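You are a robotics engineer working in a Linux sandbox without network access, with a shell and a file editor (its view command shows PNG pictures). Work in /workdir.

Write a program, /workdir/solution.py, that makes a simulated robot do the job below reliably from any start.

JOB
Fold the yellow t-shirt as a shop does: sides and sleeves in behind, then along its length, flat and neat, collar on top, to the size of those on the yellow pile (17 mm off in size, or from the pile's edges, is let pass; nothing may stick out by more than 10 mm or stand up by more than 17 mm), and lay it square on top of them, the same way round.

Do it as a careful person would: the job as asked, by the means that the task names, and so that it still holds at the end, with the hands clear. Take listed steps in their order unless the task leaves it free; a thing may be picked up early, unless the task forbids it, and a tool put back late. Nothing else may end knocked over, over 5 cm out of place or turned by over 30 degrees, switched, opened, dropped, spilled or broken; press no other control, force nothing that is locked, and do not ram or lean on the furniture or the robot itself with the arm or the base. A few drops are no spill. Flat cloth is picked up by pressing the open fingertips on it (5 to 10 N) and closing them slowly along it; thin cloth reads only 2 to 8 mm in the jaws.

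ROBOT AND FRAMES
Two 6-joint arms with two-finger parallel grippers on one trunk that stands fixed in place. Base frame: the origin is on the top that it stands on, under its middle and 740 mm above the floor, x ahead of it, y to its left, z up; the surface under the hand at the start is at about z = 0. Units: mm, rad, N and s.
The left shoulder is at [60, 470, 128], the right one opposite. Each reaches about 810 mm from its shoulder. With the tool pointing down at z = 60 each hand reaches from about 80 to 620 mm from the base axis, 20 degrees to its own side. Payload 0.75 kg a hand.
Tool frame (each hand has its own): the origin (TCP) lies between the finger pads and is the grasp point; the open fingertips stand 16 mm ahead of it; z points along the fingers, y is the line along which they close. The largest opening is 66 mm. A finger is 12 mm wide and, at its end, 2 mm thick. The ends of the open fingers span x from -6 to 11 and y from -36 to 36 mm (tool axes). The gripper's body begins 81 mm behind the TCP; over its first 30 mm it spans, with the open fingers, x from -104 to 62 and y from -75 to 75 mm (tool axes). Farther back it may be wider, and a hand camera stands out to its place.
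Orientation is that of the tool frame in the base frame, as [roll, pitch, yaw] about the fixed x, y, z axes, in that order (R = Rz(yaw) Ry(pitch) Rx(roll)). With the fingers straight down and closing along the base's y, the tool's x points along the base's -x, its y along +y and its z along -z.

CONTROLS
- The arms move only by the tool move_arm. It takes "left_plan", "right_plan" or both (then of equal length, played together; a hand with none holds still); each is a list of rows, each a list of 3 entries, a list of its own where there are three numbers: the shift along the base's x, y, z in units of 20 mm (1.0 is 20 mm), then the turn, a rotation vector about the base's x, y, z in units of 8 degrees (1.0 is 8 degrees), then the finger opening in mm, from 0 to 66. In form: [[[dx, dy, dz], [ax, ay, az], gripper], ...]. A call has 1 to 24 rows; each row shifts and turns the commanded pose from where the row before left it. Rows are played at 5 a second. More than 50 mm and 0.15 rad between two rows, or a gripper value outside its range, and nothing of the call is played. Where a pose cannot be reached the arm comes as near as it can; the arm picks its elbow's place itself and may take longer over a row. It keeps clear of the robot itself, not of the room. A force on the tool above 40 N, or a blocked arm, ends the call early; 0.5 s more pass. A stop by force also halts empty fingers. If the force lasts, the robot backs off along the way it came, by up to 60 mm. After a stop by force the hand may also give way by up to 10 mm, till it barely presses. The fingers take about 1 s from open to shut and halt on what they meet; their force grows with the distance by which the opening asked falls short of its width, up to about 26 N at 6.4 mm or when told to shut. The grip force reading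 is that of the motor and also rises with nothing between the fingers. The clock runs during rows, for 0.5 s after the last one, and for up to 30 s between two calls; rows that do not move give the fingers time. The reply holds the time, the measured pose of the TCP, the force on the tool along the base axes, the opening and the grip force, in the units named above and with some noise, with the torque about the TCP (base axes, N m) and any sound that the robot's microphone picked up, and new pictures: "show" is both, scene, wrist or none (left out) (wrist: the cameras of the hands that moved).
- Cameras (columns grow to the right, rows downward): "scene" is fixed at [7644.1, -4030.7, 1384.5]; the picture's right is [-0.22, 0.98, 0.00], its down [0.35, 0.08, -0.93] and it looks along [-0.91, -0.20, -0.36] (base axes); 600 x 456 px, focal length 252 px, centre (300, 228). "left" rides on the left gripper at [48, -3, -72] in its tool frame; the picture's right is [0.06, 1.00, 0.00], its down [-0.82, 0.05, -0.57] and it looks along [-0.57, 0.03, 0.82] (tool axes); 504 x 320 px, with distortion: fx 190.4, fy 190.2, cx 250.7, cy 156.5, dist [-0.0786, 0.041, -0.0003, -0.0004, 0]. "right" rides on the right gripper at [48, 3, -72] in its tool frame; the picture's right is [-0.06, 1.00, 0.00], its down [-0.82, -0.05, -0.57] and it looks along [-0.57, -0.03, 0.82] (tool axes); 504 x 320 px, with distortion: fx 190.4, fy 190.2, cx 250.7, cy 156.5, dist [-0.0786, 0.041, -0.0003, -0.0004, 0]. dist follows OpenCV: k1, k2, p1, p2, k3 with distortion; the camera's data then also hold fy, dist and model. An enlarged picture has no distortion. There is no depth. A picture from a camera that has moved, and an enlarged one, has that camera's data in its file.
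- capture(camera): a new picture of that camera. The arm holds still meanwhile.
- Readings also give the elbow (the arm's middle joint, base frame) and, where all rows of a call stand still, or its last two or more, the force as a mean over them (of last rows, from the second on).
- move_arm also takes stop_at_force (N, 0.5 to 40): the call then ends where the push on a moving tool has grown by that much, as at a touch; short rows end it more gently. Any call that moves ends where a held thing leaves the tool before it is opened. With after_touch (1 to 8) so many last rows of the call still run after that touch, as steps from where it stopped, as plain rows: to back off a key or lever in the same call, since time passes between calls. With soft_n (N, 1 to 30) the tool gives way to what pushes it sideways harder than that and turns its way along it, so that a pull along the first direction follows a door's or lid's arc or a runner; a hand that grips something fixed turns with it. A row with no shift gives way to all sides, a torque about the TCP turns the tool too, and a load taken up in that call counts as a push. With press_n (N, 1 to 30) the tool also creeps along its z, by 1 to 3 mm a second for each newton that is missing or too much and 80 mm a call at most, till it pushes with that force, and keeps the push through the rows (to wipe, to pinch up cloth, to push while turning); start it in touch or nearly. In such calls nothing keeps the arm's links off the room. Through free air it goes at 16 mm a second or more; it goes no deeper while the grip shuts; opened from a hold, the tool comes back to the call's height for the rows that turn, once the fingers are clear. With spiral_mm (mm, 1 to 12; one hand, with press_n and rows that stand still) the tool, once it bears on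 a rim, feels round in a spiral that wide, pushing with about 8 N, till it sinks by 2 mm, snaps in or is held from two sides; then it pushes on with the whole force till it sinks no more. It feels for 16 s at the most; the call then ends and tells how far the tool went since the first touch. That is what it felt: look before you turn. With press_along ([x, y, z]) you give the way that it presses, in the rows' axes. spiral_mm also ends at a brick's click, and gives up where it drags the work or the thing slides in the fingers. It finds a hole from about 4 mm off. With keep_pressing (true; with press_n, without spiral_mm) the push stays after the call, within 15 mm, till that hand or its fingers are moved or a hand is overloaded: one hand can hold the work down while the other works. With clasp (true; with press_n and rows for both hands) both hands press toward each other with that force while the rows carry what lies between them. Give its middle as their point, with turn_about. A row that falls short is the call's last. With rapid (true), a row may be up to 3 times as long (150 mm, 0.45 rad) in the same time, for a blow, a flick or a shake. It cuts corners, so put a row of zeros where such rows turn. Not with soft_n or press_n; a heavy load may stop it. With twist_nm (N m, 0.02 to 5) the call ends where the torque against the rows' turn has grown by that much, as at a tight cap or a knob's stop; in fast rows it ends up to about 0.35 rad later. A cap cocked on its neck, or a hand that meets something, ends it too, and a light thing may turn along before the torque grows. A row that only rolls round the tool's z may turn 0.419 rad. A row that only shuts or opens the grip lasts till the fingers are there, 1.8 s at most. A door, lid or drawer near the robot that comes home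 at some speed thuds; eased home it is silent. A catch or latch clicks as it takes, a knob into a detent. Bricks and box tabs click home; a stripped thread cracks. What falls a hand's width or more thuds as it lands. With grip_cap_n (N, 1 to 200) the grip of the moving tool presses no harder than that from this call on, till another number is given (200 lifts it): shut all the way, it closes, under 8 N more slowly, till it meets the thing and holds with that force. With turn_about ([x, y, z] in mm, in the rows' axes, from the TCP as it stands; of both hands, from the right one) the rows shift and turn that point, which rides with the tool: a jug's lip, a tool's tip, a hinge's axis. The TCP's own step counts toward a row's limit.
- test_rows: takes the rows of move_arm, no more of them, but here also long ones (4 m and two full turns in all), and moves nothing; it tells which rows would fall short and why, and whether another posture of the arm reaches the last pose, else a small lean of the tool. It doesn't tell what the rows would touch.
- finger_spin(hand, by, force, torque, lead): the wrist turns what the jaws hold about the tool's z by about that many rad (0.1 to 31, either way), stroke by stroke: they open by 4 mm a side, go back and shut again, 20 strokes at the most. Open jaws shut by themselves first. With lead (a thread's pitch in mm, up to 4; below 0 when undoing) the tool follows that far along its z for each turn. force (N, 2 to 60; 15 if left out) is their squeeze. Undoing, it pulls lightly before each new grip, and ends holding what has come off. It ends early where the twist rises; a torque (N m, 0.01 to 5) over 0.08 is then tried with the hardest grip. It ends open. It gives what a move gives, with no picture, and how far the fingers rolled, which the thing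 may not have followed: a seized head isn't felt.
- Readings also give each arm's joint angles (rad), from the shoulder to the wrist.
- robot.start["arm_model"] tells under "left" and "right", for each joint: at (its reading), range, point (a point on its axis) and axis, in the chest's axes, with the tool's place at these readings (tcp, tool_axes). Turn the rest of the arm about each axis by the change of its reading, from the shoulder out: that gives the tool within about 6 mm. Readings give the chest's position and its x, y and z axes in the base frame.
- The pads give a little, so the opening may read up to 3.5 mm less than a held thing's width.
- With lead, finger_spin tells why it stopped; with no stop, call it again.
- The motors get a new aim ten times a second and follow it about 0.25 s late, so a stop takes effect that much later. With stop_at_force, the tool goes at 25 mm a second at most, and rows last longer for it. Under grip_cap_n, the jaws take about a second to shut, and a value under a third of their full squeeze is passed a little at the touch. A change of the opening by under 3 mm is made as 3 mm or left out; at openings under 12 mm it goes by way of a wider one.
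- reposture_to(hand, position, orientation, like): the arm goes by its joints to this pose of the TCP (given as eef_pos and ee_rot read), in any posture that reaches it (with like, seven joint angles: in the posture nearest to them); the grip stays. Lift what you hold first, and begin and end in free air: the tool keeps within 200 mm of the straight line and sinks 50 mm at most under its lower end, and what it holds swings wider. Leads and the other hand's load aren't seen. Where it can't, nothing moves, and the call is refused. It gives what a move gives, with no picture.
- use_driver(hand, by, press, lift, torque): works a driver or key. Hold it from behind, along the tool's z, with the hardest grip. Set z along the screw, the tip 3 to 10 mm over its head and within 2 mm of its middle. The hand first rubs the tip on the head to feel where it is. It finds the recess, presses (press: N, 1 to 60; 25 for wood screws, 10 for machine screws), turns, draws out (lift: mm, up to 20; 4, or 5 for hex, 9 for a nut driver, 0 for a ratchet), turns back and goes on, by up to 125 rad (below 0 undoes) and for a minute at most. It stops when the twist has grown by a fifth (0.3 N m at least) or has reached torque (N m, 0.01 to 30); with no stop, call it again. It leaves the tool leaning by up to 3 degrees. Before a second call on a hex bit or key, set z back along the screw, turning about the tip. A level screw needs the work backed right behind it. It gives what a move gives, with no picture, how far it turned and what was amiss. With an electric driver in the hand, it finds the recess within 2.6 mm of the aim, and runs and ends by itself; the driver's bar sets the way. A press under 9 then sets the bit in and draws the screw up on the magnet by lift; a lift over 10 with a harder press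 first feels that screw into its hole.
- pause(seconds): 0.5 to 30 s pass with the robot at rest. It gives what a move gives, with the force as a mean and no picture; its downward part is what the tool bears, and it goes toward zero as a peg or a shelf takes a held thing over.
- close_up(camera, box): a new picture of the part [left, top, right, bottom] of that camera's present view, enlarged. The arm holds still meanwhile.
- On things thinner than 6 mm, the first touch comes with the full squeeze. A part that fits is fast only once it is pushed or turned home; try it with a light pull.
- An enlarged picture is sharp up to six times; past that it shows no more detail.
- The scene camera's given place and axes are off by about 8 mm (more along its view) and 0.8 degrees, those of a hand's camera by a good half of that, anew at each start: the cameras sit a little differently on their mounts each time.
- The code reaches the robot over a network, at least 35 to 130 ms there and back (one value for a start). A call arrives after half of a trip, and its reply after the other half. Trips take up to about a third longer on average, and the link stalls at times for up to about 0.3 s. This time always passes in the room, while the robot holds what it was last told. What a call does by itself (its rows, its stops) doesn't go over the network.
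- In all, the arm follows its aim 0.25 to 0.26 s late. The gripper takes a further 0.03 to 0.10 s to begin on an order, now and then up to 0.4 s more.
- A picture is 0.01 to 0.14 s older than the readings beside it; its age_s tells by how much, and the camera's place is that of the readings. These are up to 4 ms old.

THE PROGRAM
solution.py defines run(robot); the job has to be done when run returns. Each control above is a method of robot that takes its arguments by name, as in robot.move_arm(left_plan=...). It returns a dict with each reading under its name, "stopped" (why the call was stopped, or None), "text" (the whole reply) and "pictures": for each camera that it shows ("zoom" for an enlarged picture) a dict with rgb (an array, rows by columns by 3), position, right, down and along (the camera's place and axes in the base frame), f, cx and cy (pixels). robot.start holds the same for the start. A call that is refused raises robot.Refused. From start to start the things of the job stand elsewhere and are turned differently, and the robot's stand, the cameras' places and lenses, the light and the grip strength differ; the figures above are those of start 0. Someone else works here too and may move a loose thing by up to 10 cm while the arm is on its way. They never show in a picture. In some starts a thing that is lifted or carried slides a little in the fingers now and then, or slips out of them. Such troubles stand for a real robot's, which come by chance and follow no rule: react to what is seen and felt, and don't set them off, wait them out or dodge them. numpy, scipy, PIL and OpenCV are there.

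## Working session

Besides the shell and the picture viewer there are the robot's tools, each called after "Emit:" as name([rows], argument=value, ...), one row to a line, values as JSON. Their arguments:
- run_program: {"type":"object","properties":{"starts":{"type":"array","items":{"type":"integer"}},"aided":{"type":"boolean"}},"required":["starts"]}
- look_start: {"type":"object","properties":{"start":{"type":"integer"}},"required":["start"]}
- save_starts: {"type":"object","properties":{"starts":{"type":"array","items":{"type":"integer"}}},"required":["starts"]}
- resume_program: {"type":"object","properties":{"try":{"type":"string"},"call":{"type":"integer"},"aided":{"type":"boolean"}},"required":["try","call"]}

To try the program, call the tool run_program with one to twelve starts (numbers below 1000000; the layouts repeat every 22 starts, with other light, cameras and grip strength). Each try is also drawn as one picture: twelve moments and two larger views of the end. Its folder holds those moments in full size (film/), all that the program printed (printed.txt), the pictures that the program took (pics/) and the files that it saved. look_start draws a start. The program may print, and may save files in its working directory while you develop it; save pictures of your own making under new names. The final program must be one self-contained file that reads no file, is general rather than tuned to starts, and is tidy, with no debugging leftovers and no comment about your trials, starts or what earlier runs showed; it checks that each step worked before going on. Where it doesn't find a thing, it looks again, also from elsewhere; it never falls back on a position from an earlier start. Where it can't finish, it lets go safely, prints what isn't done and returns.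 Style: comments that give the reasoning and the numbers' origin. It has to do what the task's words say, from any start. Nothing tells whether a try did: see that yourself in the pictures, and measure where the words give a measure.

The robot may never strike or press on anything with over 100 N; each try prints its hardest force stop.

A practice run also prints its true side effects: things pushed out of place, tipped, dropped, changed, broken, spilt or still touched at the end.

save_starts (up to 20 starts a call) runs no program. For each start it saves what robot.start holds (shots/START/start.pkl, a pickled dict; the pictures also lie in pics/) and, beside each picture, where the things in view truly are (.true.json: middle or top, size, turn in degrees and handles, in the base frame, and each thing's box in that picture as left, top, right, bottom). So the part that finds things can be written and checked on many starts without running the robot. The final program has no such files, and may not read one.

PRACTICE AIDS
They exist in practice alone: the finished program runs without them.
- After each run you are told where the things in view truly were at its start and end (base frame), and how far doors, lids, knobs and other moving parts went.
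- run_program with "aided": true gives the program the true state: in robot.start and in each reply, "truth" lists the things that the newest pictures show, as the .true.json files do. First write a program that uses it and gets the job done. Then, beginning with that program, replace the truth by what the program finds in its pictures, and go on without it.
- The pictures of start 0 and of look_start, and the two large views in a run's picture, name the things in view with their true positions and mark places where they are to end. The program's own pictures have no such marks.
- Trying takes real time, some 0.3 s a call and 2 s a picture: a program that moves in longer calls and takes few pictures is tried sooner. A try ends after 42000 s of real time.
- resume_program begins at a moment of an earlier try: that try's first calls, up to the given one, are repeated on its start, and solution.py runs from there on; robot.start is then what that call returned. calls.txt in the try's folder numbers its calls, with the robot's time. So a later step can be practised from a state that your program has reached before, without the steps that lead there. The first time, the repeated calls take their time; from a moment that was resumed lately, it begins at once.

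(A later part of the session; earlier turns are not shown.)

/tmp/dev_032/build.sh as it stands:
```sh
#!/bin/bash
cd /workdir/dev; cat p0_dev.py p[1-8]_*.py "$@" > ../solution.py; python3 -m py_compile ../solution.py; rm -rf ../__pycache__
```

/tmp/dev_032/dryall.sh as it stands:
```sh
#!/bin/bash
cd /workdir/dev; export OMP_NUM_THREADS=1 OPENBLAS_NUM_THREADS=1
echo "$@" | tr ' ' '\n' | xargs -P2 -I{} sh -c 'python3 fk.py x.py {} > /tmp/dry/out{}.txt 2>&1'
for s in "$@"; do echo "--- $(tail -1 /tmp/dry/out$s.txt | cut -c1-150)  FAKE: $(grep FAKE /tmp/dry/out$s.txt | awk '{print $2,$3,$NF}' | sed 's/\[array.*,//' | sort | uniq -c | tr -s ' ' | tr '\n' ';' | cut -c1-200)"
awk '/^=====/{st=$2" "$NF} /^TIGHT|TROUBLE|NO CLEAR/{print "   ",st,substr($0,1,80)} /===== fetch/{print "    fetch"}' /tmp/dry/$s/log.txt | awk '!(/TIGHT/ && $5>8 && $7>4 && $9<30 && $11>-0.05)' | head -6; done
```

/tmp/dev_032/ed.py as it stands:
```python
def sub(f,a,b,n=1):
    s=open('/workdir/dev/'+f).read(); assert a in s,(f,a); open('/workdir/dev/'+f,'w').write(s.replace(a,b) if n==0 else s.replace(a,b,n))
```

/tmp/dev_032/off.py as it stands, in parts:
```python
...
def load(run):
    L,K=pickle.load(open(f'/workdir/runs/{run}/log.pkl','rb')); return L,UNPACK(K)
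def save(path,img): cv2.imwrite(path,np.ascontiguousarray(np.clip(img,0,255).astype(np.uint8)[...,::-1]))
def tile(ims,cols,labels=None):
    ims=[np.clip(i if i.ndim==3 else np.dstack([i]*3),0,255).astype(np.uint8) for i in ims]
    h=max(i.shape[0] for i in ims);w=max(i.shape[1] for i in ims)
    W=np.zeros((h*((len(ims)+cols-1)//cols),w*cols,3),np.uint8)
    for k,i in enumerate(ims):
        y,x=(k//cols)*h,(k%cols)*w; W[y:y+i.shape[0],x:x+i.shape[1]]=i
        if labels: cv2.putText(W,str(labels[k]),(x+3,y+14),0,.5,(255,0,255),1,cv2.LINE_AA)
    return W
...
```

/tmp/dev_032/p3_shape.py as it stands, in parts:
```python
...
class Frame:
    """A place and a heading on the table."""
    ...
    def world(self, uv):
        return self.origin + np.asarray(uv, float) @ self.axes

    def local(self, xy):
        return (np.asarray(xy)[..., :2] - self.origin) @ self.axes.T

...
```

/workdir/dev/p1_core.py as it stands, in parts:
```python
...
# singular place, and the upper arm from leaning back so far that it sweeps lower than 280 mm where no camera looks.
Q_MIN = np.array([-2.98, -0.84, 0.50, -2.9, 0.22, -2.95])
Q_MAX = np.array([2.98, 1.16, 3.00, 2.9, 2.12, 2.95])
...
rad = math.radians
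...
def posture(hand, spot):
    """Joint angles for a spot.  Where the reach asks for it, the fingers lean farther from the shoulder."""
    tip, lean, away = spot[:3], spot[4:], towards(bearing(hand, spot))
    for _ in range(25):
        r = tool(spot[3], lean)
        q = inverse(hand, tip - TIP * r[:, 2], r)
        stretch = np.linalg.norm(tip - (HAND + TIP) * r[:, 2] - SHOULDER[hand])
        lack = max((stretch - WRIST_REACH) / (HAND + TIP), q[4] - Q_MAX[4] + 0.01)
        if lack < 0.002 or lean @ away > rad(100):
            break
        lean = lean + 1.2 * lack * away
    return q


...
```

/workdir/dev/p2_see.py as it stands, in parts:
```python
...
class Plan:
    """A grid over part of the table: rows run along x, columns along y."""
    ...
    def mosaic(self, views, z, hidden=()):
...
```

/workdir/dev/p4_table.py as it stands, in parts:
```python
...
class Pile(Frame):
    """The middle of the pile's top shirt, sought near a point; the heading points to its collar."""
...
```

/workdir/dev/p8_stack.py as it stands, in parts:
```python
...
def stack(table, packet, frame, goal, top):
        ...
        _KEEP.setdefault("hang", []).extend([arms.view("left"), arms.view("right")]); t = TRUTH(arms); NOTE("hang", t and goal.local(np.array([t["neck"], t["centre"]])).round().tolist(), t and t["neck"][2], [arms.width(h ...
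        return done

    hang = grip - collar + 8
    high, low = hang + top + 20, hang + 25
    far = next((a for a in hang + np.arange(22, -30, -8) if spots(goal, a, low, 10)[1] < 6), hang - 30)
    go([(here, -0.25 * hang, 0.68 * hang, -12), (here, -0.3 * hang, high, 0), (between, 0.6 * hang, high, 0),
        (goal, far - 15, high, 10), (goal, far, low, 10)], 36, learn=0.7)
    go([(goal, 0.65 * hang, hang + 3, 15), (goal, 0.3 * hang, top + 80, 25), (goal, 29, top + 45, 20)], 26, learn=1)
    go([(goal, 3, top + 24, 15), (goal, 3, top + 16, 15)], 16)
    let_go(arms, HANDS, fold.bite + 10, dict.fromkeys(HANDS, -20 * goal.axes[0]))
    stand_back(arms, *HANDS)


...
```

```bash
cd /workdir/dev; grep -n "unreach" -B6 fk.py | head -30; grep FAKE /tmp/dry/out{21,12,15}.txt | cut -c1-200; sed -n '/===== stack/,/===== pat/p' /tmp/dry/21/log.txt | grep "way\|TIGHT" | sed 's/array//g' | cut -c1-140
```

```text
/tmp/dry/out21.txt:FAKE unreachable right [ 1.33 -0.92  2.35 -0.02  1.18 -0.48] [ 111.05 -279.99  226.8 ] call 262
/tmp/dry/out21.txt:FAKE unreachable right [ 1.72 -0.95  2.39 -0.31  1.24 -0.07] [  90.85 -286.39  221.46] call 262
/tmp/dry/out21.txt:FAKE unreachable right [ 2.1  -0.91  2.41 -0.53  1.37  0.32] [  70.19 -289.91  214.77] call 262
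/tmp/dry/out12.txt:FAKE unreachable right [ 1.04 -0.91  2.45  0.24  1.11 -0.72] [ 119.77 -282.08  195.54] call 259
/tmp/dry/out12.txt:FAKE unreachable right [ 1.28 -0.97  2.51  0.04  1.04 -0.44] [ 108.62 -283.47  187.99] call 259
/tmp/dry/out12.txt:FAKE unreachable right [ 1.58 -1.    2.55 -0.23  1.04 -0.07] [  97.35 -284.88  180.44] call 259
/tmp/dry/out12.txt:FAKE unreachable right [ 1.9  -0.98  2.59 -0.48  1.12  0.3 ] [  86.74 -287.22  169.27] call 259
/tmp/dry/out12.txt:FAKE unreachable right [ 2.17 -0.93  2.62 -0.66  1.23  0.61] [  75.93 -288.72  162.34] call 259
/tmp/dry/out15.txt:FAKE unreachable right [ 1.83 -0.9   2.58 -0.41  0.97 -0.01] [  73.63 -264.79  164.61] call 255
   way 35 0.1 {'right': ([ 0.08,  0.46, -0.89]), 'left': ([-0.19, -0.51, -0.84])}
   way 225 0.0 {'left': ([ 0.26, -0.47, -0.84]), 'right': ([ 0.06,  0.49, -0.87])}
   way 136 0.1 {'right': ([-0.1 ,  0.49, -0.87]), 'left': ([-0.22, -0.52, -0.82])}
   way 282 0.1 {'right': ([ 0.1 ,  0.45, -0.89]), 'left': ([-0.23, -0.45, -0.86])}
   way 282 0.1 {'left': ([ 0.  , -0.46, -0.89]), 'right': ([ 0.13,  0.46, -0.88])}
   way 282 0.0 {'left': ([ 0.26, -0.62, -0.74]), 'right': ([ 0.06,  0.49, -0.87])}
   way 225 0.0 {'left': ([ 0.26, -0.47, -0.84]), 'right': ([ 0.06,  0.49, -0.87])}
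   way 203 0.4 {'left': ([ 0.25, -0.57, -0.78]), 'right': ([ 0.43,  0.49, -0.76])}
   way 142 2.3 {'left': ([-0.27, -0.48, -0.84]), 'right': ([ 0.3 ,  0.53, -0.79])}
   way 107 2.3 {'left': ([-0.34, -0.45, -0.83]), 'right': ([ 0.22,  0.52, -0.82])}
TIGHT arms 38 pole 20 intrusion 0 joints -0.11
   way 86 4.0 {'left': ([-0.61, -0.44, -0.66]), 'right': ([-0.  ,  0.26, -0.97])}
   way 78 4.0 {'left': ([-0.61, -0.43, -0.67]), 'right': ([ 0.15,  0.22, -0.96])}
```

```bash
cd /workdir/dev; python3 - <<'E'
from ed import sub
sub('p1_core.py','Q_MIN = np.array([-2.98, -0.84,','Q_MIN = np.array([-2.98, -0.88,')
sub('p1_core.py','''Where the reach asks for it, the fingers lean farther from the shoulder."""''','''Where the reach asks for it, the fingers lean from the shoulder, or towards it."""''')
sub('p1_core.py','''q[4] - Q_MAX[4] + 0.01)
        if lack < 0.002 or lean @ away > rad(100):''','''q[4] - Q_MAX[4] + 0.01, min(0., q[1] - Q_MIN[1] - 0.01))
        if abs(lack) < 0.002 or abs(lean @ away) > rad(100):''')
E
./build.sh x.py; ./dryall.sh 21 12 15 14; grep TIGHT /tmp/dry/{21,12,15,14}/log.txt | cut -c1-100
```

```text
--- 21 sim time 278 cpu 23  FAKE: 
--- 12 sim time 304 cpu 22  FAKE: 
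    stack 242 TIGHT arms 6 pole 23 intrusion 0 joints 0.01
--- 15 sim time 208 cpu 22  FAKE: 
--- 14 sim time 214 cpu 23  FAKE: 
/tmp/dry/12/log.txt:TIGHT arms 6 pole 23 intrusion 0 joints 0.01
```

```bash
cd /workdir/dev; python3 - <<'E'
from ed import sub
sub('p8_stack.py','''(goal, 0.3 * hang, top + 80, 25),''','''(goal, 0.48 * hang, (hang + top + 83) / 2, 20), (goal, 0.3 * hang, top + 80, 25),''')
E
./build.sh x.py; ./dryall.sh 21 12 15 19; grep TIGHT /tmp/dry/{21,12,15,19}/log.txt | cut -c1-100; python3 -c "print([308+(l-308)%22 for l in [1, 5, 16, 20, 14, 15, 8, 18, 6, 7, 21, 12]])"
```

```text
--- 21 sim time 279 cpu 24  FAKE: 
--- 12 sim time 305 cpu 22  FAKE: 
--- 15 sim time 208 cpu 22  FAKE: 
--- 19 sim time 299 cpu 22  FAKE: 
    stack 235 TIGHT arms 8 pole 19 intrusion 0 joints 0.01
/tmp/dry/12/log.txt:TIGHT arms 12 pole 23 intrusion 0 joints 0.01
/tmp/dry/19/log.txt:TIGHT arms 8 pole 19 intrusion 0 joints 0.01
[309, 313, 324, 328, 322, 323, 316, 326, 314, 315, 329, 320]
```

Emit:
run_program(starts=[309,313,324,328,322,323,316,326,314,315,329,320], aided=true)

```text
start 309: the program ran to its end; ended at 693 s after 682 calls; force stops 0; side effects: none; picture: runs/033_start309/film.png
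truly, at the start (base frame, mm): yellow t-shirt middle [175.0, 46.0, 24.0], its own corners (two of the hem, then the upper outer ends) [[181.0, 76.0, 1.0], [161.0, 61.0, 1.0], [177.0, -8.0, 1.0], [108.0, 93.0, 7.0]], the middle of its top edge [231.0, 22.0, 10.0], 23% lying open; tape roll middle [490.0, -533.0, 24.0], turned -94.0 degrees; folded yellow t-shirt middle [197.0, -209.0, 52.0], turned -109.0 degrees; folded yellow t-shirt middle [198.0, -218.0, 10.0], turned -111.0 degrees; card box middle [721.0, -528.0, 18.0], turned 94.0 degrees; forme leaflet middle [491.0, -825.0, 133.0], turned -4.0 degrees
truly, at the end (base frame, mm): yellow t-shirt middle [433.0, 121.0, 4.0], its own corners (two of the hem, then the upper outer ends) [[177.0, 28.0, 4.0], [255.0, 305.0, 5.0], [594.0, 319.0, 9.0], [489.0, -134.0, 2.0]], the middle of its top edge [588.0, 95.0, 2.0], 90% lying open; folded yellow t-shirt middle [197.0, -209.0, 52.0], turned -109.0 degrees; folded yellow t-shirt middle [194.0, -212.0, 31.0], turned -108.0 degrees; folded yellow t-shirt middle [198.0, -218.0, 10.0], turned -111.0 degrees
Not done: the shirt would not spread out flat

start 313: the program ran to its end; ended at 421 s after 378 calls; force stops 0; side effects: none; picture: runs/033_start313/film.png
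truly, at the start (base frame, mm): yellow t-shirt middle [175.0, 26.0, 24.0], its own corners (two of the hem, then the upper outer ends) [[165.0, 55.0, 1.0], [155.0, 32.0, 1.0], [201.0, -22.0, 1.0], [93.0, 37.0, 7.0]], the middle of its top edge [235.0, 29.0, 10.0], 23% lying open; tape roll middle [458.0, -570.0, 24.0], turned -94.0 degrees; card box middle [688.0, -566.0, 18.0], turned 94.0 degrees; folded yellow t-shirt middle [197.0, -212.0, 52.0], turned -124.0 degrees; forme leaflet middle [457.0, -862.0, 133.0], turned -4.0 degrees
truly, at the end (base frame, mm): yellow t-shirt middle [197.0, -200.0, 75.0], its own corners (two of the hem, then the upper outer ends) [[270.0, -225.0, 69.0], [220.0, -290.0, 69.0], [184.0, -265.0, 73.0], [267.0, -213.0, 71.0]], the middle of its top edge [298.0, -269.0, 64.0], 29% lying open; folded yellow t-shirt middle [197.0, -212.0, 52.0], turned -124.0 degrees; folded yellow t-shirt middle [194.0, -207.0, 31.0], turned -123.0 degrees; folded yellow t-shirt middle [196.0, -216.0, 10.0], turned -126.0 degrees

start 324: the program ran to its end; ended at 471 s after 436 calls; force stops 0; side effects: none; picture: runs/033_start324/film.png
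truly, at the start (base frame, mm): yellow t-shirt middle [72.0, 226.0, 24.0], its own corners (two of the hem, then the upper outer ends) [[67.0, 257.0, 1.0], [53.0, 235.0, 1.0], [92.0, 176.0, 1.0], [-7.0, 248.0, 7.0]], the middle of its top edge [132.0, 222.0, 10.0], 23% lying open; tape roll middle [495.0, -413.0, 24.0], turned -87.0 degrees; forme leaflet middle [528.0, -703.0, 133.0], turned 3.0 degrees; card box middle [724.0, -383.0, 18.0], turned 101.0 degrees; folded yellow t-shirt middle [253.0, -103.0, 52.0], turned -103.0 degrees; folded yellow t-shirt middle [250.0, -107.0, 31.0], turned -102.0 degrees; folded yellow t-shirt middle [255.0, -112.0, 10.0], turned -104.0 degrees
truly, at the end (base frame, mm): yellow t-shirt middle [330.0, 195.0, 9.0], its own corners (two of the hem, then the upper outer ends) [[535.0, 130.0, 19.0], [511.0, 99.0, 28.0], [186.0, 189.0, 5.0], [241.0, 273.0, 33.0]], the middle of its top edge [156.0, 275.0, 2.0], 48% lying open; folded yellow t-shirt middle [253.0, -103.0, 52.0], turned -103.0 degrees; folded yellow t-shirt middle [250.0, -107.0, 31.0], turned -102.0 degrees; folded yellow t-shirt middle [255.0, -112.0, 10.0], turned -104.0 degrees
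Not done: the hem could not be pinched

start 328: the program ran to its end; ended at 449 s after 467 calls; force stops 0; side effects: none; picture: runs/033_start328/film.png
truly, at the start (base frame, mm): yellow t-shirt middle [118.0, 148.0, 24.0], its own corners (two of the hem, then the upper outer ends) [[119.0, 178.0, 1.0], [101.0, 160.0, 1.0], [127.0, 94.0, 1.0], [45.0, 186.0, 7.0]], the middle of its top edge [176.0, 131.0, 10.0], 23% lying open; folded yellow t-shirt middle [252.0, -115.0, 52.0], turned -123.0 degrees; folded yellow t-shirt middle [249.0, -109.0, 31.0], turned -122.0 degrees; folded yellow t-shirt middle [251.0, -118.0, 10.0], turned -125.0 degrees
truly, at the end (base frame, mm): yellow t-shirt middle [240.0, -113.0, 74.0], its own corners (two of the hem, then the upper outer ends) [[342.0, -143.0, 70.0], [273.0, -195.0, 75.0], [228.0, -136.0, 75.0], [253.0, -172.0, 78.0]], the middle of its top edge [345.0, -168.0, 66.0], 29% lying open; folded yellow t-shirt middle [252.0, -114.0, 52.0], turned -123.0 degrees; folded yellow t-shirt middle [249.0, -109.0, 31.0], turned -122.0 degrees; folded yellow t-shirt middle [251.0, -118.0, 10.0], turned -125.0 degrees

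start 322: the program ran to its end; ended at 462 s after 477 calls; force stops 0; side effects: none; picture: runs/033_start322/film.png
truly, at the start (base frame, mm): yellow t-shirt middle [168.0, 168.0, 24.0], its own corners (two of the hem, then the upper outer ends) [[147.0, 191.0, 1.0], [147.0, 166.0, 1.0], [211.0, 136.0, 1.0], [89.0, 144.0, 7.0]], the middle of its top edge [221.0, 197.0, 10.0], 23% lying open; tape roll middle [580.0, -421.0, 24.0], turned -84.0 degrees; forme leaflet middle [633.0, -708.0, 133.0], turned 6.0 degrees; folded yellow t-shirt middle [127.0, -186.0, 52.0], turned -72.0 degrees
truly, at the end (base frame, mm): yellow t-shirt middle [144.0, -179.0, 74.0], its own corners (two of the hem, then the upper outer ends) [[207.0, -109.0, 69.0], [234.0, -221.0, 70.0], [220.0, -206.0, 87.0], [167.0, -117.0, 76.0]], the middle of its top edge [236.0, -126.0, 50.0], 29% lying open; folded yellow t-shirt middle [126.0, -187.0, 52.0], turned -71.0 degrees; folded yellow t-shirt middle [127.0, -182.0, 31.0], turned -71.0 degrees; folded yellow t-shirt middle [135.0, -185.0, 10.0], turned -73.0 degrees

start 323: the program ran to its end; ended at 518 s after 567 calls; force stops 1, the hardest at 40 N; side effects: none; picture: runs/033_start323/film.png
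truly, at the start (base frame, mm): tape roll middle [381.0, -480.0, 24.0], turned -94.0 degrees; card box middle [611.0, -476.0, 18.0], turned 94.0 degrees; forme leaflet middle [380.0, -772.0, 133.0], turned -4.0 degrees
truly, at the end (base frame, mm): yellow t-shirt middle [33.0, -219.0, 74.0], its own corners (two of the hem, then the upper outer ends) [[73.0, -129.0, 68.0], [114.0, -217.0, 68.0], [87.0, -221.0, 75.0], [73.0, -234.0, 76.0]], the middle of its top edge [141.0, -199.0, 64.0], 29% lying open; folded yellow t-shirt middle [30.0, -218.0, 52.0], turned -65.0 degrees; folded yellow t-shirt middle [38.0, -214.0, 31.0], turned -65.0 degrees; folded yellow t-shirt middle [46.0, -216.0, 10.0], turned -68.0 degrees

start 316: the program ran to its end; ended at 580 s after 540 calls; force stops 0; side effects: none; picture: runs/033_start316/film.png
truly, at the start (base frame, mm): yellow t-shirt middle [176.0, 233.0, 24.0], its own corners (two of the hem, then the upper outer ends) [[183.0, 263.0, 1.0], [162.0, 249.0, 1.0], [173.0, 179.0, 1.0], [112.0, 285.0, 7.0]], the middle of its top edge [229.0, 205.0, 10.0], 24% lying open; tape roll middle [467.0, -464.0, 24.0], turned -94.0 degrees; forme leaflet middle [465.0, -756.0, 133.0], turned -4.0 degrees; folded yellow t-shirt middle [239.0, -199.0, 52.0], turned -126.0 degrees; card box middle [698.0, -461.0, 18.0], turned 94.0 degrees; folded yellow t-shirt middle [236.0, -194.0, 31.0], turned -125.0 degrees; folded yellow t-shirt middle [237.0, -202.0, 10.0], turned -128.0 degrees
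truly, at the end (base frame, mm): yellow t-shirt middle [398.0, 132.0, 7.0], its own corners (two of the hem, then the upper outer ends) [[303.0, 343.0, 2.0], [506.0, 330.0, 2.0], [387.0, 94.0, 16.0], [234.0, 92.0, 1.0]], the middle of its top edge [393.0, -71.0, 2.0], 73% lying open; folded yellow t-shirt middle [239.0, -199.0, 52.0], turned -126.0 degrees; folded yellow t-shirt middle [236.0, -194.0, 31.0], turned -125.0 degrees
Not done: the shirt would not spread out flat

start 326: the program ran to its end; ended at 578 s after 586 calls; force stops 0; side effects: none; picture: runs/033_start326/film.png
truly, at the start (base frame, mm): yellow t-shirt middle [174.0, 44.0, 24.0], its own corners (two of the hem, then the upper outer ends) [[161.0, 72.0, 1.0], [154.0, 48.0, 1.0], [207.0, 1.0, 1.0], [92.0, 43.0, 7.0]], the middle of its top edge [234.0, 57.0, 10.0], 23% lying open; tape roll middle [502.0, -528.0, 24.0], turned -90.0 degrees; folded yellow t-shirt middle [251.0, -228.0, 52.0], turned -61.0 degrees; folded yellow t-shirt middle [249.0, -233.0, 31.0], turned -60.0 degrees; folded yellow t-shirt middle [257.0, -235.0, 10.0], turned -63.0 degrees; card box middle [732.0, -507.0, 18.0], turned 98.0 degrees; forme leaflet middle [523.0, -819.0, 133.0], turned 0.0 degrees
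truly, at the end (base frame, mm): yellow t-shirt middle [232.0, -236.0, 75.0], its own corners (two of the hem, then the upper outer ends) [[256.0, -148.0, 64.0], [302.0, -224.0, 69.0], [324.0, -245.0, 69.0], [247.0, -178.0, 79.0]], the middle of its top edge [341.0, -174.0, 64.0], 28% lying open; folded yellow t-shirt middle [251.0, -228.0, 52.0], turned -61.0 degrees; folded yellow t-shirt middle [249.0, -233.0, 31.0], turned -60.0 degrees; folded yellow t-shirt middle [257.0, -235.0, 10.0], turned -63.0 degrees

start 314: the program ran to its end; ended at 433 s after 417 calls; force stops 0; side effects: none; picture: runs/033_start314/film.png
truly, at the start (base frame, mm): yellow t-shirt middle [170.0, 146.0, 24.0], its own corners (two of the hem, then the upper outer ends) [[171.0, 177.0, 1.0], [154.0, 159.0, 1.0], [179.0, 92.0, 1.0], [97.0, 184.0, 7.0]], the middle of its top edge [228.0, 130.0, 10.0], 23% lying open; tape roll middle [328.0, -565.0, 24.0], turned -104.0 degrees; card box middle [556.0, -602.0, 18.0], turned 84.0 degrees; forme leaflet middle [277.0, -853.0, 133.0], turned -14.0 degrees
truly, at the end (base frame, mm): yellow t-shirt middle [195.0, -162.0, 73.0], its own corners (two of the hem, then the upper outer ends) [[285.0, -95.0, 65.0], [276.0, -217.0, 70.0], [224.0, -223.0, 77.0], [245.0, -217.0, 75.0]], the middle of its top edge [316.0, -170.0, 64.0], 29% lying open; folded yellow t-shirt middle [203.0, -176.0, 52.0], turned -103.0 degrees; folded yellow t-shirt middle [205.0, -175.0, 31.0], turned -102.0 degrees; folded yellow t-shirt middle [206.0, -183.0, 10.0], turned -105.0 degrees

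start 315: the program ran to its end; ended at 467 s after 401 calls; force stops 0; side effects: none; picture: runs/033_start315/film.png
truly, at the start (base frame, mm): yellow t-shirt middle [133.0, 127.0, 24.0], its own corners (two of the hem, then the upper outer ends) [[142.0, 156.0, 1.0], [120.0, 143.0, 1.0], [128.0, 73.0, 1.0], [71.0, 182.0, 7.0]], the middle of its top edge [185.0, 97.0, 10.0], 23% lying open; tape roll middle [468.0, -520.0, 24.0], turned -97.0 degrees; card box middle [699.0, -528.0, 18.0], turned 91.0 degrees; forme leaflet middle [452.0, -811.0, 133.0], turned -7.0 degrees; folded yellow t-shirt middle [226.0, -151.0, 52.0], turned -99.0 degrees; folded yellow t-shirt middle [225.0, -152.0, 31.0], turned -98.0 degrees; folded yellow t-shirt middle [230.0, -160.0, 10.0], turned -101.0 degrees
truly, at the end (base frame, mm): yellow t-shirt middle [220.0, -146.0, 74.0], its own corners (two of the hem, then the upper outer ends) [[301.0, -95.0, 69.0], [291.0, -189.0, 68.0], [306.0, -137.0, 64.0], [241.0, -81.0, 74.0]], the middle of its top edge [343.0, -149.0, 63.0], 29% lying open; folded yellow t-shirt middle [226.0, -151.0, 52.0], turned -99.0 degrees; folded yellow t-shirt middle [225.0, -152.0, 31.0], turned -98.0 degrees; folded yellow t-shirt middle [230.0, -160.0, 10.0], turned -101.0 degrees

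start 329: the program ran to its end; ended at 595 s after 525 calls; force stops 0; side effects: none; picture: runs/033_start329/film.png
truly, at the start (base frame, mm): tape roll middle [323.0, -461.0, 24.0], turned -98.0 degrees; card box middle [554.0, -473.0, 18.0], turned 90.0 degrees; forme leaflet middle [302.0, -752.0, 133.0], turned -8.0 degrees
truly, at the end (base frame, mm): yellow t-shirt middle [-21.0, -248.0, 74.0], its own corners (two of the hem, then the upper outer ends) [[42.0, -177.0, 68.0], [79.0, -264.0, 67.0], [4.0, -245.0, 80.0], [-1.0, -231.0, 67.0]], the middle of its top edge [98.0, -224.0, 63.0], 29% lying open; folded yellow t-shirt middle [-15.0, -245.0, 52.0], turned -76.0 degrees; folded yellow t-shirt middle [-17.0, -249.0, 31.0], turned -75.0 degrees; folded yellow t-shirt middle [-9.0, -251.0, 10.0], turned -77.0 degrees

start 320: the program did not end by itself; ended at 439 s after 535 calls; force stops 0; side effects: run shirt is still touched; picture: runs/033_start320/film.png
truly, at the start (base frame, mm): yellow t-shirt middle [128.0, 125.0, 24.0], its own corners (two of the hem, then the upper outer ends) [[139.0, 154.0, 1.0], [117.0, 143.0, 1.0], [119.0, 72.0, 1.0], [71.0, 185.0, 7.0]], the middle of its top edge [178.0, 91.0, 10.0], 23% lying open; tape roll middle [355.0, -552.0, 24.0], turned -101.0 degrees; card box middle [584.0, -576.0, 18.0], turned 87.0 degrees; forme leaflet middle [319.0, -842.0, 133.0], turned -11.0 degrees
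truly, at the end (base frame, mm): yellow t-shirt middle [283.0, 110.0, 15.0], its own corners (two of the hem, then the upper outer ends) [[192.0, 182.0, 5.0], [211.0, 49.0, 13.0], [273.0, 87.0, 8.0], [293.0, 125.0, 25.0]], the middle of its top edge [185.0, 153.0, 3.0], 26% lying open; folded yellow t-shirt middle [84.0, -222.0, 52.0], turned -82.0 degrees; folded yellow t-shirt middle [83.0, -224.0, 31.0], turned -81.0 degrees; folded yellow t-shirt middle [90.0, -227.0, 10.0], turned -83.0 degrees
```

```bash
cd /workdir/dev; ls ../runs/033_start320; tail -5 ../runs/033_start320/printed.txt; tail -3 ../runs/033_start320/calls.txt; python3 t48.py 033 | sed 's/np.float64//g' | cut -c1-190
```

```text
calls.txt
film
film.png
pics
printed.txt
solution.py
533 403.6 s move_arm
534 407.8 s capture
535 439.4 s move_arm
== 309 L1 'push' (0 hhhhhhhhhhhh
 TROUBLE the shirt would not spread out flat
== 313 L5 'slide' (0 hhssslspssp
 len e0 e-1 L6.2 e4 e4 R2.8 [5.3, 2.8]
 sta 225 [174 182 186 186 185 181 180 179 183 186 ] e-2 e2 L7 e7 e2 R7.3 [6.2, 7]
 laid  top 37 [[-96 107] [-97 -70] [113 104] [108 -46]] n [116.  30.]
 shifted0 top 34 [[-97 107] [-98 -71] [113 105] [108 -46]] n [117.  31.]
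 shi
 lies slide [ -5.95 -21.79] -2.5
 shifted1 top 35 [[-93 102] [-105 -72] [118 88] [103 -65]] n [116.  11.]
 shi
 lies slide [ -5.29 -11.46] 1.6
 shifted2 top 36 [[-94 102] [-106 -72] [118 86] [103 -67]] n [116.   9.]
 final top 32 [[-95 103] [-106 -73] [119 87] [127 -42]] n [116.   9.]
== 314 L6 'push' (0 hhsssmlspssp
 len e8 e-2 L5 e0 e-4 R3.8 [2.7, 3.8]
 sta 222 [183 191 192 195 196 194 188 183 179 177 ] e3 e0 L7.8 e0 e-1 R7.8 [7.3, 7.6]
 laid  top 33 [[-119 79] [-92 -87] [80 115] [119 -55]] n [108.  32.]
 shifted0 top 30 [[-119 80] [-93 -89] [80 115] [120 -56]] n [109.  31.]
 shi
 lies push 17 [55. 94.] (0, 1)
 shifted1 top 34 [[-118 80] [-93 -89] [76 113] [120 -56]] n [109.  31.]
 shi
 lies push 15 [55. 94.] (0, 1)
 shifted2 top 36 [[-118 80] [-93 -89] [74 112] [120 -56]] n [109.  31.]
 final top 30 [[-119 80] [-93 -90] [76 113] [120 -56]] n [109.  31.]
== 315 L7 'slide' (0 hhsssmlspssp
 len e3 e-2 L4.1 e-3 e-5 R3.4 [4.1, 2.9]
 sta 228 [195 194 191 188 181 179 174 172 171 169 ] e0 e0 L8.2 e8 e5 R7.4 [7.2, 7]
 laid  top 32 [[-121 74] [-102 -86] [82 118] [116 -73]] n [107.  34.]
 shifted0 top 29 [[-122 74] [-103 -88] [83 117] [116 -74]] n [107.  32.]
 shi
 lies slide [ 7.78 -6.08] -7.5
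 shifted1 top 32 [[-121 73] [-104 -87] [76 121] [117 -77]] n [110.  30.]
 shi
 lies slide [ 8.85 -6.42] -7.7
 shifted2 top 37 [[-115 71] [-103 -87] [82 115] [117 -86]] n [115.  20.]
 final top 32 [[-119 71] [-103 -88] [82 115] [117 -87]] n [115.  20.]
== 316 L8 'push' (-20 hhffhhhhhhfh
 TROUBLE the shirt would not spread out flat
== 322 L14 'push' (20 hhsssmllspssp
 len e1 e0 L6.7 e-2 e-5 R5.3 [3.5, 1.6]
 len e2 e0 L3.9 e-1 e-7 R3.9 [3.9, 3.7]
 sta 221 [182 182 184 187 190 189 187 186 187 178 ] e3 e3 L8.3 e13 e0 R7.8 [7.6, 7.6]
 laid  top 34 [[-79 93] [-81 -87] [118 107] [137 -72]] n [124.  24.]
 shifted0 top 33 [[-81 90] [-83 -88] [118 107] [136 -74]] n [123.  22.]
 shi
 lies push 19 [108   0] (1, 0)
 shifted1 top 36 [[-81 91] [-85 -87] [119 104] [134 -72]] n [124.  21.]
 shi
 lies push 18 [108   0] (1, 0)
 shifted2 top 37 [[-79 92] [-84 -86] [120 106] [135 -70]] n [124.  23.]
 final top 35 [[-80 91] [-84 -86] [120 106] [134 -72]] n [124.  22.]
== 323 L15 'slide' (20 hhhssslllspssp
 len e-3 e-5 L4.5 e0 e0 R4.9 [2.5, 4.8]
 len e1 e-2 L6.2 e-4 e0 R2
 len e-1 e-5 L5.5 e-2 e1 R5.6 [5, 3.1]
 sta 221 [191 189 189 189 186 186 185 186 186 186 ] e0 e1 L8.5 e4 e2 R7.3 [8.3, 6.6]
 laid  top 38 [[-78 93] [-90 -87] [125 82] [141 -74]] n [122. -24.]
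 shifted0 top 35 [[-85 88] [-93 -88] [124 82] [141 -74]] n [122. -24.]
 shi
 lies slide [-30.43   1.93] 0.1
 shifted1 top 39 [[-87 90] [-95 -88] [125 75] [117 -95]] n [120. -27.]
 shi
 lies slide [-23.09   8.35] 4.1
 shifted2 top 40 [[-89 93] [-96 -90] [123 70] [118 -85]] n [107. -30.]
 final top 34 [[-89 92] [-98 -90] [122 75] [116 -88]] n [109. -30.]
== 324 L16 'push' (0 hhhsssllll
 len e1 e-2 L6.4 e-3 e-4 R2.6 [3.3, 2.6]
 len e3 e-1 L6.6 e-3 e-3 R2.2
 len e2 e0 L6.6 e-6 e-1 R2.2
 len e1 e0 L6.2 e-6 e-1 R2.2
 TROUBLE the hem could not be pinched
== 326 L18 'slide' (-20 hhhhsssmmmmlspssp
 len e-1 e4 L2.9 e-1 e-2 R6.8 [2.9, 4.3]
 sta 221 [169 174 173 172 170 170 170 167 165 165 ] e-1 e5 L7.6 e5 e-4 R7.6 [7.2, 7.2]
 laid  top 40 [[-121 79] [-123 -70] [92 79] [88 -95]] n [97. -3.]
 shifted0 top 36 [[-121 82] [-126 -69] [91 84] [89 -94]] n [96.  0.]
 shi
 lies slide [16.78  1.43] 3.4
 shifted1 top 36 [[-119 78] [-121 -71] [96 89] [97 -94]] n [104.   3.]
 shi
 lies slide [11.54  1.8 ] 2.1
 shifted2 top 36 [[-118 79] [-120 -71] [96 89] [99 -94]] n [105.   4.]
 final top 35 [[-121 79] [-121 -71] [96 89] [99 -92]] n [105.   4.]
== 328 L20 'slide' (0 hhsssmmmlspssp
 len e3 e-1 L6.2 e6 e-4 R7.3 [5.5, 3.6]
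 sta 222 [191 193 190 187 184 183 181 180 180 176 ] e1 e2 L7.5 e9 e2 R8.1 [7.3, 7.5]
 laid  top 35 [[-95 92] [-115 -84] [99 92] [97 -91]] n [105.   6.]
 shifted0 top 32 [[-96 91] [-116 -84] [98 92] [96 -93]] n [107.   6.]
 shi
 lies slide [-0.05 -3.19] 1.2
 shifted1 top 33 [[-96 91] [-116 -85] [98 92] [97 -92]] n [107.   6.]
 shi
 lies slide [-0.4  -3.12] 1.1
 shifted2 top 33 [[-96 91] [-116 -85] [98 92] [97 -92]] n [107.   6.]
 final top 32 [[-96 91] [-116 -84] [98 92] [97 -94]] n [107.   5.]
== 329 L21 'push' (0 hhhhhhsssllspssp
 len e0 e-2 L2.8 e-2 e-3 R4.2 [2.4, 4.2]
 len e5 e1 L7.3 e-4 e1 R7 [5.9, 6.6]
 sta 218 [180 184 187 186 184 180 178 178 179 179 ] e0 e-1 L8 e3 e-3 R7.3 [7.3, 7.3]
 laid  top 35 [[-103 77] [-101 -84] [109 86] [99 -100]] n [114.  -3.]
 shifted0 top 31 [[-107 77] [-104 -85] [110 84] [98 -102]] n [115.  -5.]
 shi
 lies push 8 [ 55. -94.] (0, -1)
 shifted1 top 31 [[-107 77] [-104 -85] [110 84] [98 -102]] n [115.  -5.]
 shi
 lies push 8 [ 55. -94.] (0, -1)
 shifted2 top 31 [[-107 77] [-104 -85] [110 84] [98 -102]] n [115.  -5.]
 final top 31 [[-107 77] [-104 -86] [110 82] [98 -104]] n [115.  -7.]
```

```bash
cd /workdir/dev; free -m; cat /sys/fs/cgroup/memory.max /sys/fs/cgroup/memory.events /sys/fs/cgroup/memory.peak 2>/dev/null | tr '\n' ' '; dmesg 2>/dev/null | tail -3; df -h /workdir | tail -1; ls -l --time-style=full-iso ../runs/033_start320/pics | tail -2; ls -l --time-style=full-iso ../runs/033_start*/calls.txt | awk '{print $7,$9}'; tail -12 ../runs/033_start320/calls.txt | tr '\n' ';'; grep -h STOPPED ../runs/033_start323/log.txt | cut -c1-260; cat t40.py t46.py
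```

```text
               total        used        free      shared  buff/cache   available
Mem:            3984         396        3271          13         574        3587
Swap:              0           0           0
/dev/vda        252G   11G   71G  13% /
-rw-r--r-- 1 agent agent    271 1970-01-01 00:00:00.000000000 +0000 573_right.json
-rw-r--r-- 1 agent agent 206151 1970-01-01 00:00:00.000000000 +0000 573_right.png
00:00:00.000000000 ../runs/033_start309/calls.txt
00:00:00.000000000 ../runs/033_start313/calls.txt
00:00:00.000000000 ../runs/033_start314/calls.txt
00:00:00.000000000 ../runs/033_start315/calls.txt
00:00:00.000000000 ../runs/033_start316/calls.txt
00:00:00.000000000 ../runs/033_start320/calls.txt
00:00:00.000000000 ../runs/033_start322/calls.txt
00:00:00.000000000 ../runs/033_start323/calls.txt
00:00:00.000000000 ../runs/033_start324/calls.txt
00:00:00.000000000 ../runs/033_start326/calls.txt
00:00:00.000000000 ../runs/033_start328/calls.txt
00:00:00.000000000 ../runs/033_start329/calls.txt
524 386.8 s move_arm;525 387.0 s capture;526 389.2 s move_arm;527 391.0 s move_arm;528 391.1 s capture;529 392.7 s move_arm;530 392.8 s close_up;531 396.1 s move_arm;532 399.1 s move_arm;533 403.6 s move_arm;534 407.8 s capture;535 439.4 s move_arm;#416 t=306.3 wall=2100 rapid |l n=9 [515.5  79.8   5.9] e=[ -25.    5. -115.] w=37.8 Fz=-0.4 |r n=9 [504.9 -27.9   3.2] e=[-27.  10. -98.] w=37.0 Fz=5.8 STOPPED stopped in row 4 (right hand): the force on the tool passed its limit 
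# t40.py RUN s[:a:b],s... [cols] [cell]: the 'seen' list as plan pictures
from off import *
R=sys.argv[1]; ims=[];lab=[]; cols=int(sys.argv[3]) if len(sys.argv)>3 else 8; cell=float(sys.argv[4]) if len(sys.argv)>4 else 2.5
def enh(m,k=1.0,s=16):
    g=m[...,:2].mean(2); return m*(1+k*(g-cv2.GaussianBlur(g,(0,0),s))/np.maximum(g,30))[...,None]
for a in sys.argv[2].split(','):
    s,*r=a.split(':'); L,K=load(f'{R}_start{s}'); S=list(enumerate(K['seen']))
    if len(r)==2: S=S[int(r[0] or 0):int(r[1] or 999)]
    elif len(r)==1: S=[S[int(i)] for i in r[0].split('+')]
    for i,e in S:
        o=e['outline']; c=(o.max(0)+o.min(0))/2
        P=Plan(c,np.array([285,255]) if cell>1.2 else np.array([255,190]) if cell>.9 else np.array([160,150]),cell)
        im=marks(grid(enh(P.mosaic(e['views'],e['z'])[0],1,20/cell)*.95,P,200),P,e['T'])
        for p in o[::2]: cv2.circle(im,px(P,p),0,(0,120,0))
        ims.append(im); lab.append(f"{s}.{i} {e['stage'].replace('hang heap=','')} c{e['call']}")
    if '-r' in sys.argv:
        while len(ims)%cols: ims.append(np.zeros((2,2,3))); lab.append('')
save('/tmp/a.png',tile(ims,cols,lab))
# t46.py RUN s,...: first strip, last strip, packet indices for t40
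from off import *
R=sys.argv[1]; out=[[],[],[],[]]
for s in sys.argv[2].split(','):
    st=[l.split()[2] for l in open(f'/workdir/runs/{R}_start{s}/log.txt') if l.startswith('seen')]
    last=lambda *n: max([i for i,x in enumerate(st) if x in n],default=None)
    for o,i in zip(out,(last('hang'),last('side'),last('side','smooth'),last('length'))):
        if i is not None: o.append(f'{s}:{i}')
print(','.join(out['flat side strip packet'.split().index(sys.argv[3])]))
```

```bash
cd /workdir/dev; python3 t40.py 033 309,316 7 2.7; grep -h "^flaw\|^=====\|STOPPED\|^work\|^stretch" ../runs/033_start309/log.txt | sed -E 's/([0-9]\.[0-9]{2})[0-9]+/\1/g' | cut -c1-110 | awk '{printf "%s%s", $0, (/^=====/?" ":"\n")}'
```

```text
work place (np.float64(3.2), array([170., 200.]), -23)
===== hang heap=True end=-1 call 74 stretch [ 1.08 -1.08  0.25 -0.25 -1.23  1.65  1.59  2.32  4.44  9.6 ] [356.69 347.1 ]
work place (np.float64(3.5), array([160., 200.]), -19)
flaw 3.02 2.21 [245.1 108.6] [0. 0.] 52
===== hang heap=False end=1 call 134 flaw 0.38 1.08 [248.25 170.89] [193.3  118.24] 0
===== hang heap=False end=-1 call 178 #185 t=168.2 wall=1442  |l n=2 [258.6 279.2  45.1] e=[ 1. -1.  0.] w=0.0 Fz=2.6 |r n=2 [158.8  44.6  46.9] e=[
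flaw 0.41 0.78 [253.88 168.64] [191.46 122.  ] 0
===== hang heap=False end=-1 call 222 flaw 0.29 0.79 [244.14 205.44] [211.27 108.92] 0
===== hang heap=False end=1 call 267 flaw 0.34 1.70 [125.3  251.47] [148.26 133.95] 0
===== hang heap=False end=-1 call 311 #320 t=280.4 wall=2372  |l n=1 [525.8 284.3 414.6] e=[ 1.  3. -0.] w=0.0 Fz=-15.9 |r n=1 [394.8 -90.9 417.3] e
stretch [4.18 0.  ] [397.41 397.41]
flaw 5.74 1.93 [304.28 124.94] [0. 0.] 0
===== hang heap=True end=-1 call 358 stretch [2.85 0.85 3.06] [452.27 449.21]
work place (np.float64(3.4), array([160., 210.]), -20)
flaw 3.80 0.70 [246.75 200.45] [0. 0.] 0
===== hang heap=False end=1 call 405 flaw 0.66 2.05 [225.04 122.56] [125.03 116.22] 0
===== hang heap=False end=-1 call 467 stretch [ 7.9  13.52 20.65] [344.14 323.49]
flaw 1.49 1.62 [138.14 260.88] [ 18.26 192.64] 0
===== hang heap=False end=1 call 511 flaw 1.02 1.94 [125.51 291.04] [  9.77 145.53] 0
===== hang heap=False end=-1 call 567 stretch [ 3.64  8.65 11.6 ] [321.63 310.03]
flaw 1.25 1.19 [142.85 243.14] [111.83 121.8 ] 0
===== hang heap=False end=1 call 613 stretch [ 1.65 -2.43  1.54  5.17] [391.11 385.94]
flaw 0.58 1.80 [232.9  208.08] [104.47  25.67] 0
```

View /tmp/a.png

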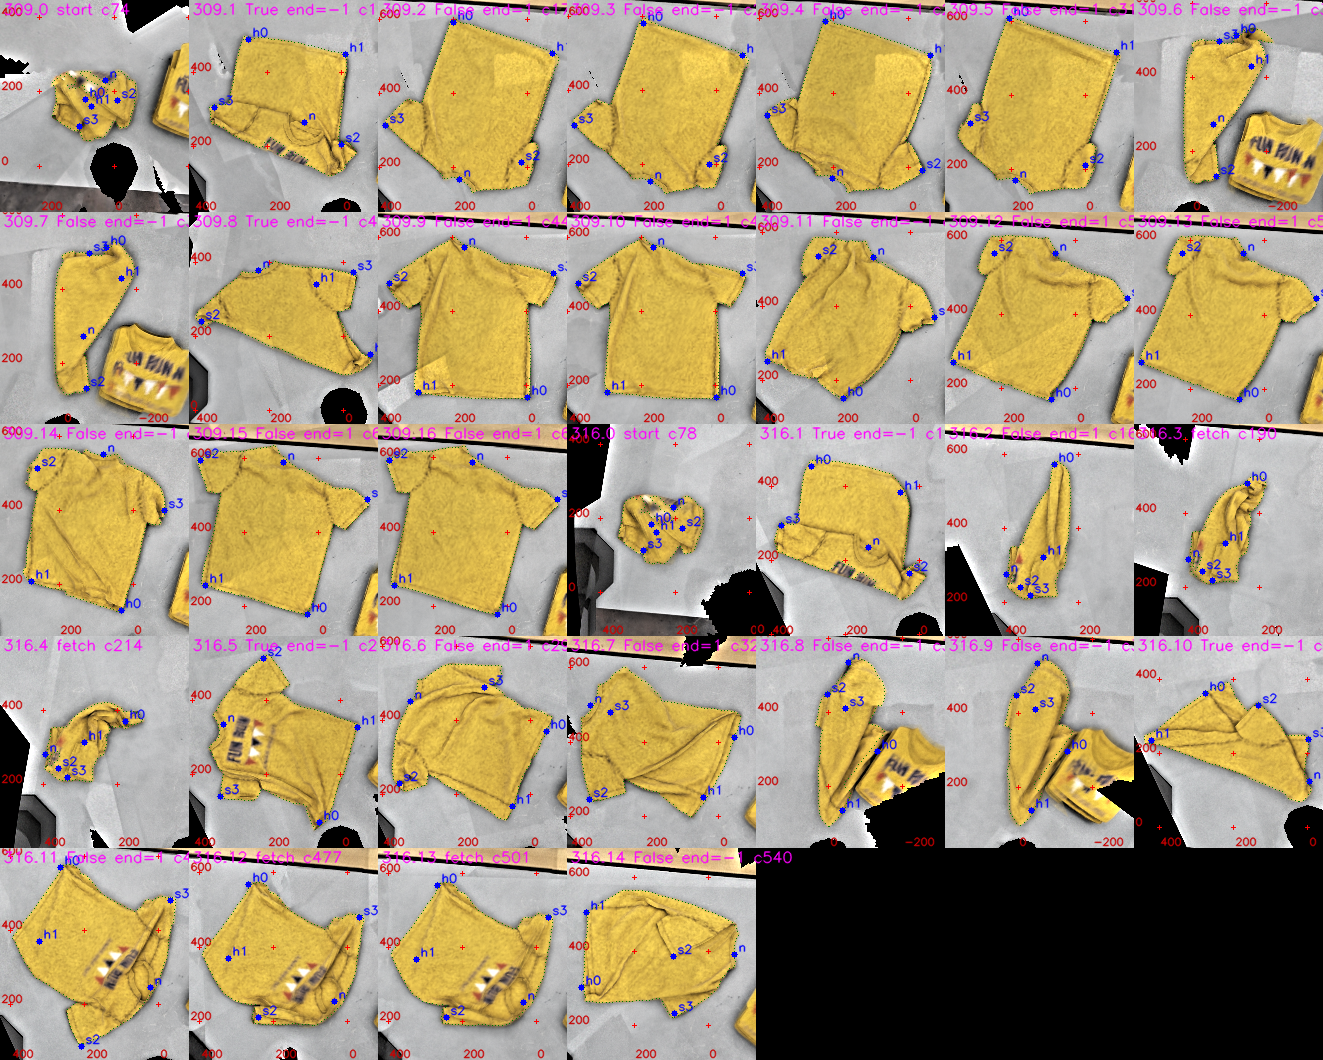

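```bash
cd /workdir/dev; python3 t40.py 033 324:-6:,323:-4:-1,329:-3:-1,322:-3:-2 6 1.7; sed -n '/===== length/,$p' ../runs/033_start324/log.txt | grep "^grip\|slid\|STOPP" | sed -E 's/([0-9]\.[0-9]{2})[0-9]+/\1/g; s/ +/ /g' | cut -c1-100 | head -12
```

```text
grip left [538.85 192.24 0. 4.45 -0.09 0.03] 0.75
 slid left [-1.9 0.39]
grip right [487.02 80.1 0. 1.19 0.13 0.6 ] 1.63
 slid right [ 1.61 -2.44]
grip left [530.07 193.25 0. 4.45 -0.09 0.03] 0.74
 slid left [ 0.94 -0.46]
grip right [487.75 81.86 0. 1.19 0.13 0.6 ] 1.63
 slid right [ 3.96 -1.07]
grip left [528.44 184.9 0. 4.45 -0.09 0.03] 0.73
 slid left [ 0.44 -0.69]
grip right [489.03 81.35 0. 1.19 0.13 0.6 ] 1.63
 slid right [ 2.69 -0.49]
```

View /tmp/a.png

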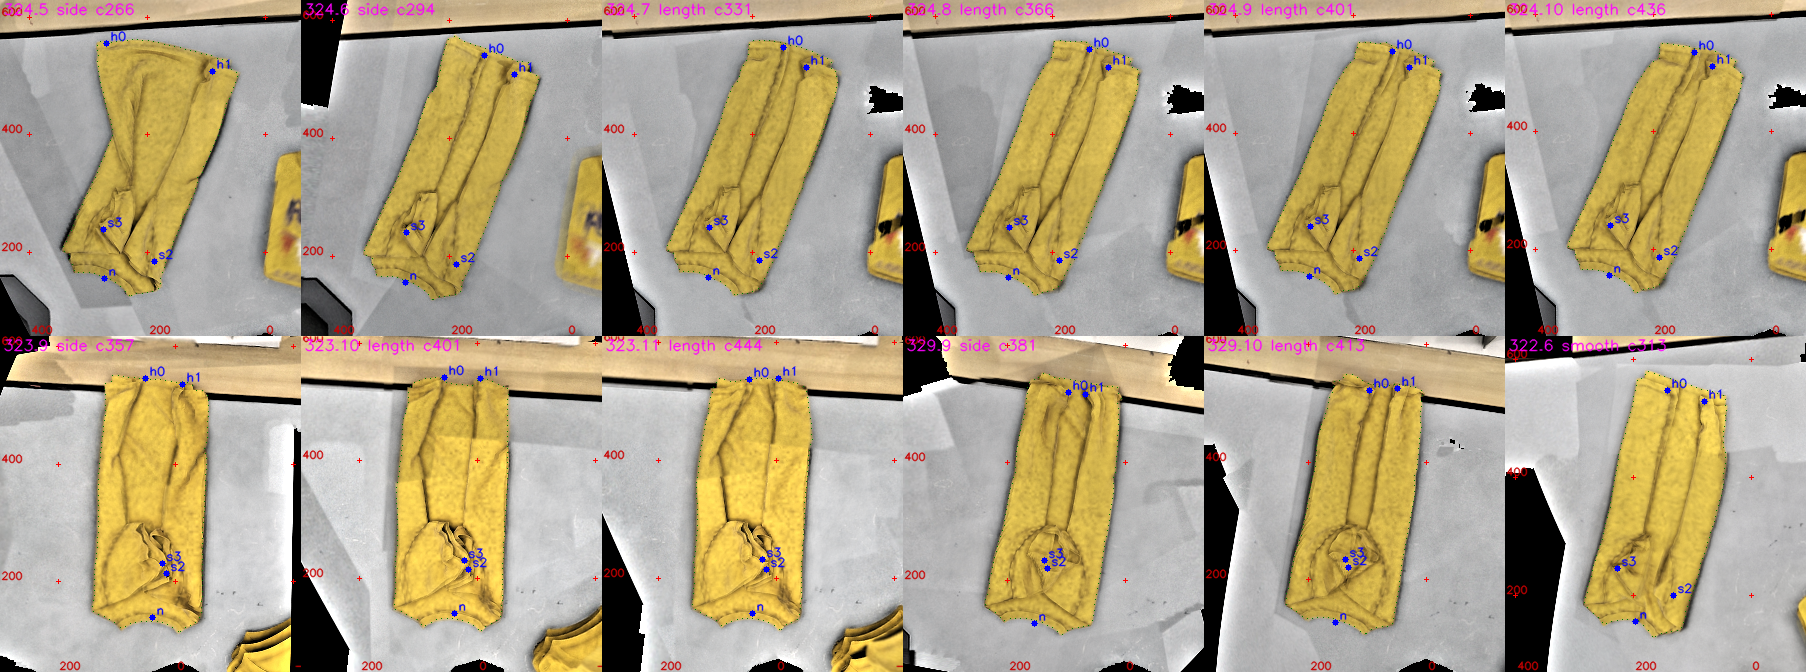

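```bash
cd /workdir/dev; cat > t51.py <<'E'
# t51.py RUN s:key,... cols : overlook views in the pile's true frame
from off import *
R=sys.argv[1]; ims=[];lab=[]
for a in sys.argv[2].split(','):
    s,key=a.split(':'); L,K=load(f'{R}_start{s}' if '_' not in s else s)
    if key not in K: continue
    T=K[key+'_T']; t=K.get('bare_T') or K['pile_T']; F=Frame(t['centre'][:2],rad(t['yaw']+90))
    P=Plan((0,0),np.array([160,140]),1.); P.xy=F.world(P.xy); z=54 if key=='bare' else 74
    m=P.mosaic(K[key][-3:],z)[0]; g=m[...,:2].mean(2); m=m*(1+1.0*(g-cv2.GaussianBlur(g,(0,0),16))/np.maximum(g,30))[...,None]
    im=np.ascontiguousarray(np.clip(m*.95,0,255).astype(np.uint8)[::-1,::-1]); q=lambda p:(int(round(140-p[1])),int(round(160-p[0])))
    for p in [(a*114.5,b*94.5) for a in np.linspace(-1,1,13) for b in np.linspace(-1,1,11) if max(abs(a),abs(b))==1]: cv2.circle(im,q(p),1,(0,140,0),-1)
    if key!='bare':
        for p in F.local(np.array(T['corners']+[T['neck']])): cv2.circle(im,q(p),2,(0,0,255),-1)
    else:
        e=Pile(K[key],F.origin,100,62); print(s,F.local(e.origin),round(math.degrees(e.angle-F.angle),1),_OUT[-1])
    ims.append(im); lab.append(a)
save('/tmp/a.png',tile(ims,int(sys.argv[3]),lab))
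E
python3 t51.py 033 313:bare,314:bare,315:bare,322:bare,323:bare,326:bare,328:bare,329:bare 4;  python3 t51.py 033 313:bare,313:shifted0,314:shifted0,315:shifted0,322:shifted0,323:shifted0,326:shifted0,328:shifted0,329:shifted0,315:final 5
```

```text
Traceback (most recent call last):
  File "/workdir/dev/t51.py", line 15, in <module>
    e=Pile(K[key],F.origin,100,62); print(s,F.local(e.origin),round(math.degrees(e.angle-F.angle),1),_OUT[-1])
                                                                                                     ^^^^
NameError: name '_OUT' is not defined
Traceback (most recent call last):
  File "/workdir/dev/t51.py", line 15, in <module>
    e=Pile(K[key],F.origin,100,62); print(s,F.local(e.origin),round(math.degrees(e.angle-F.angle),1),_OUT[-1])
                                                                                                     ^^^^
NameError: name '_OUT' is not defined
```

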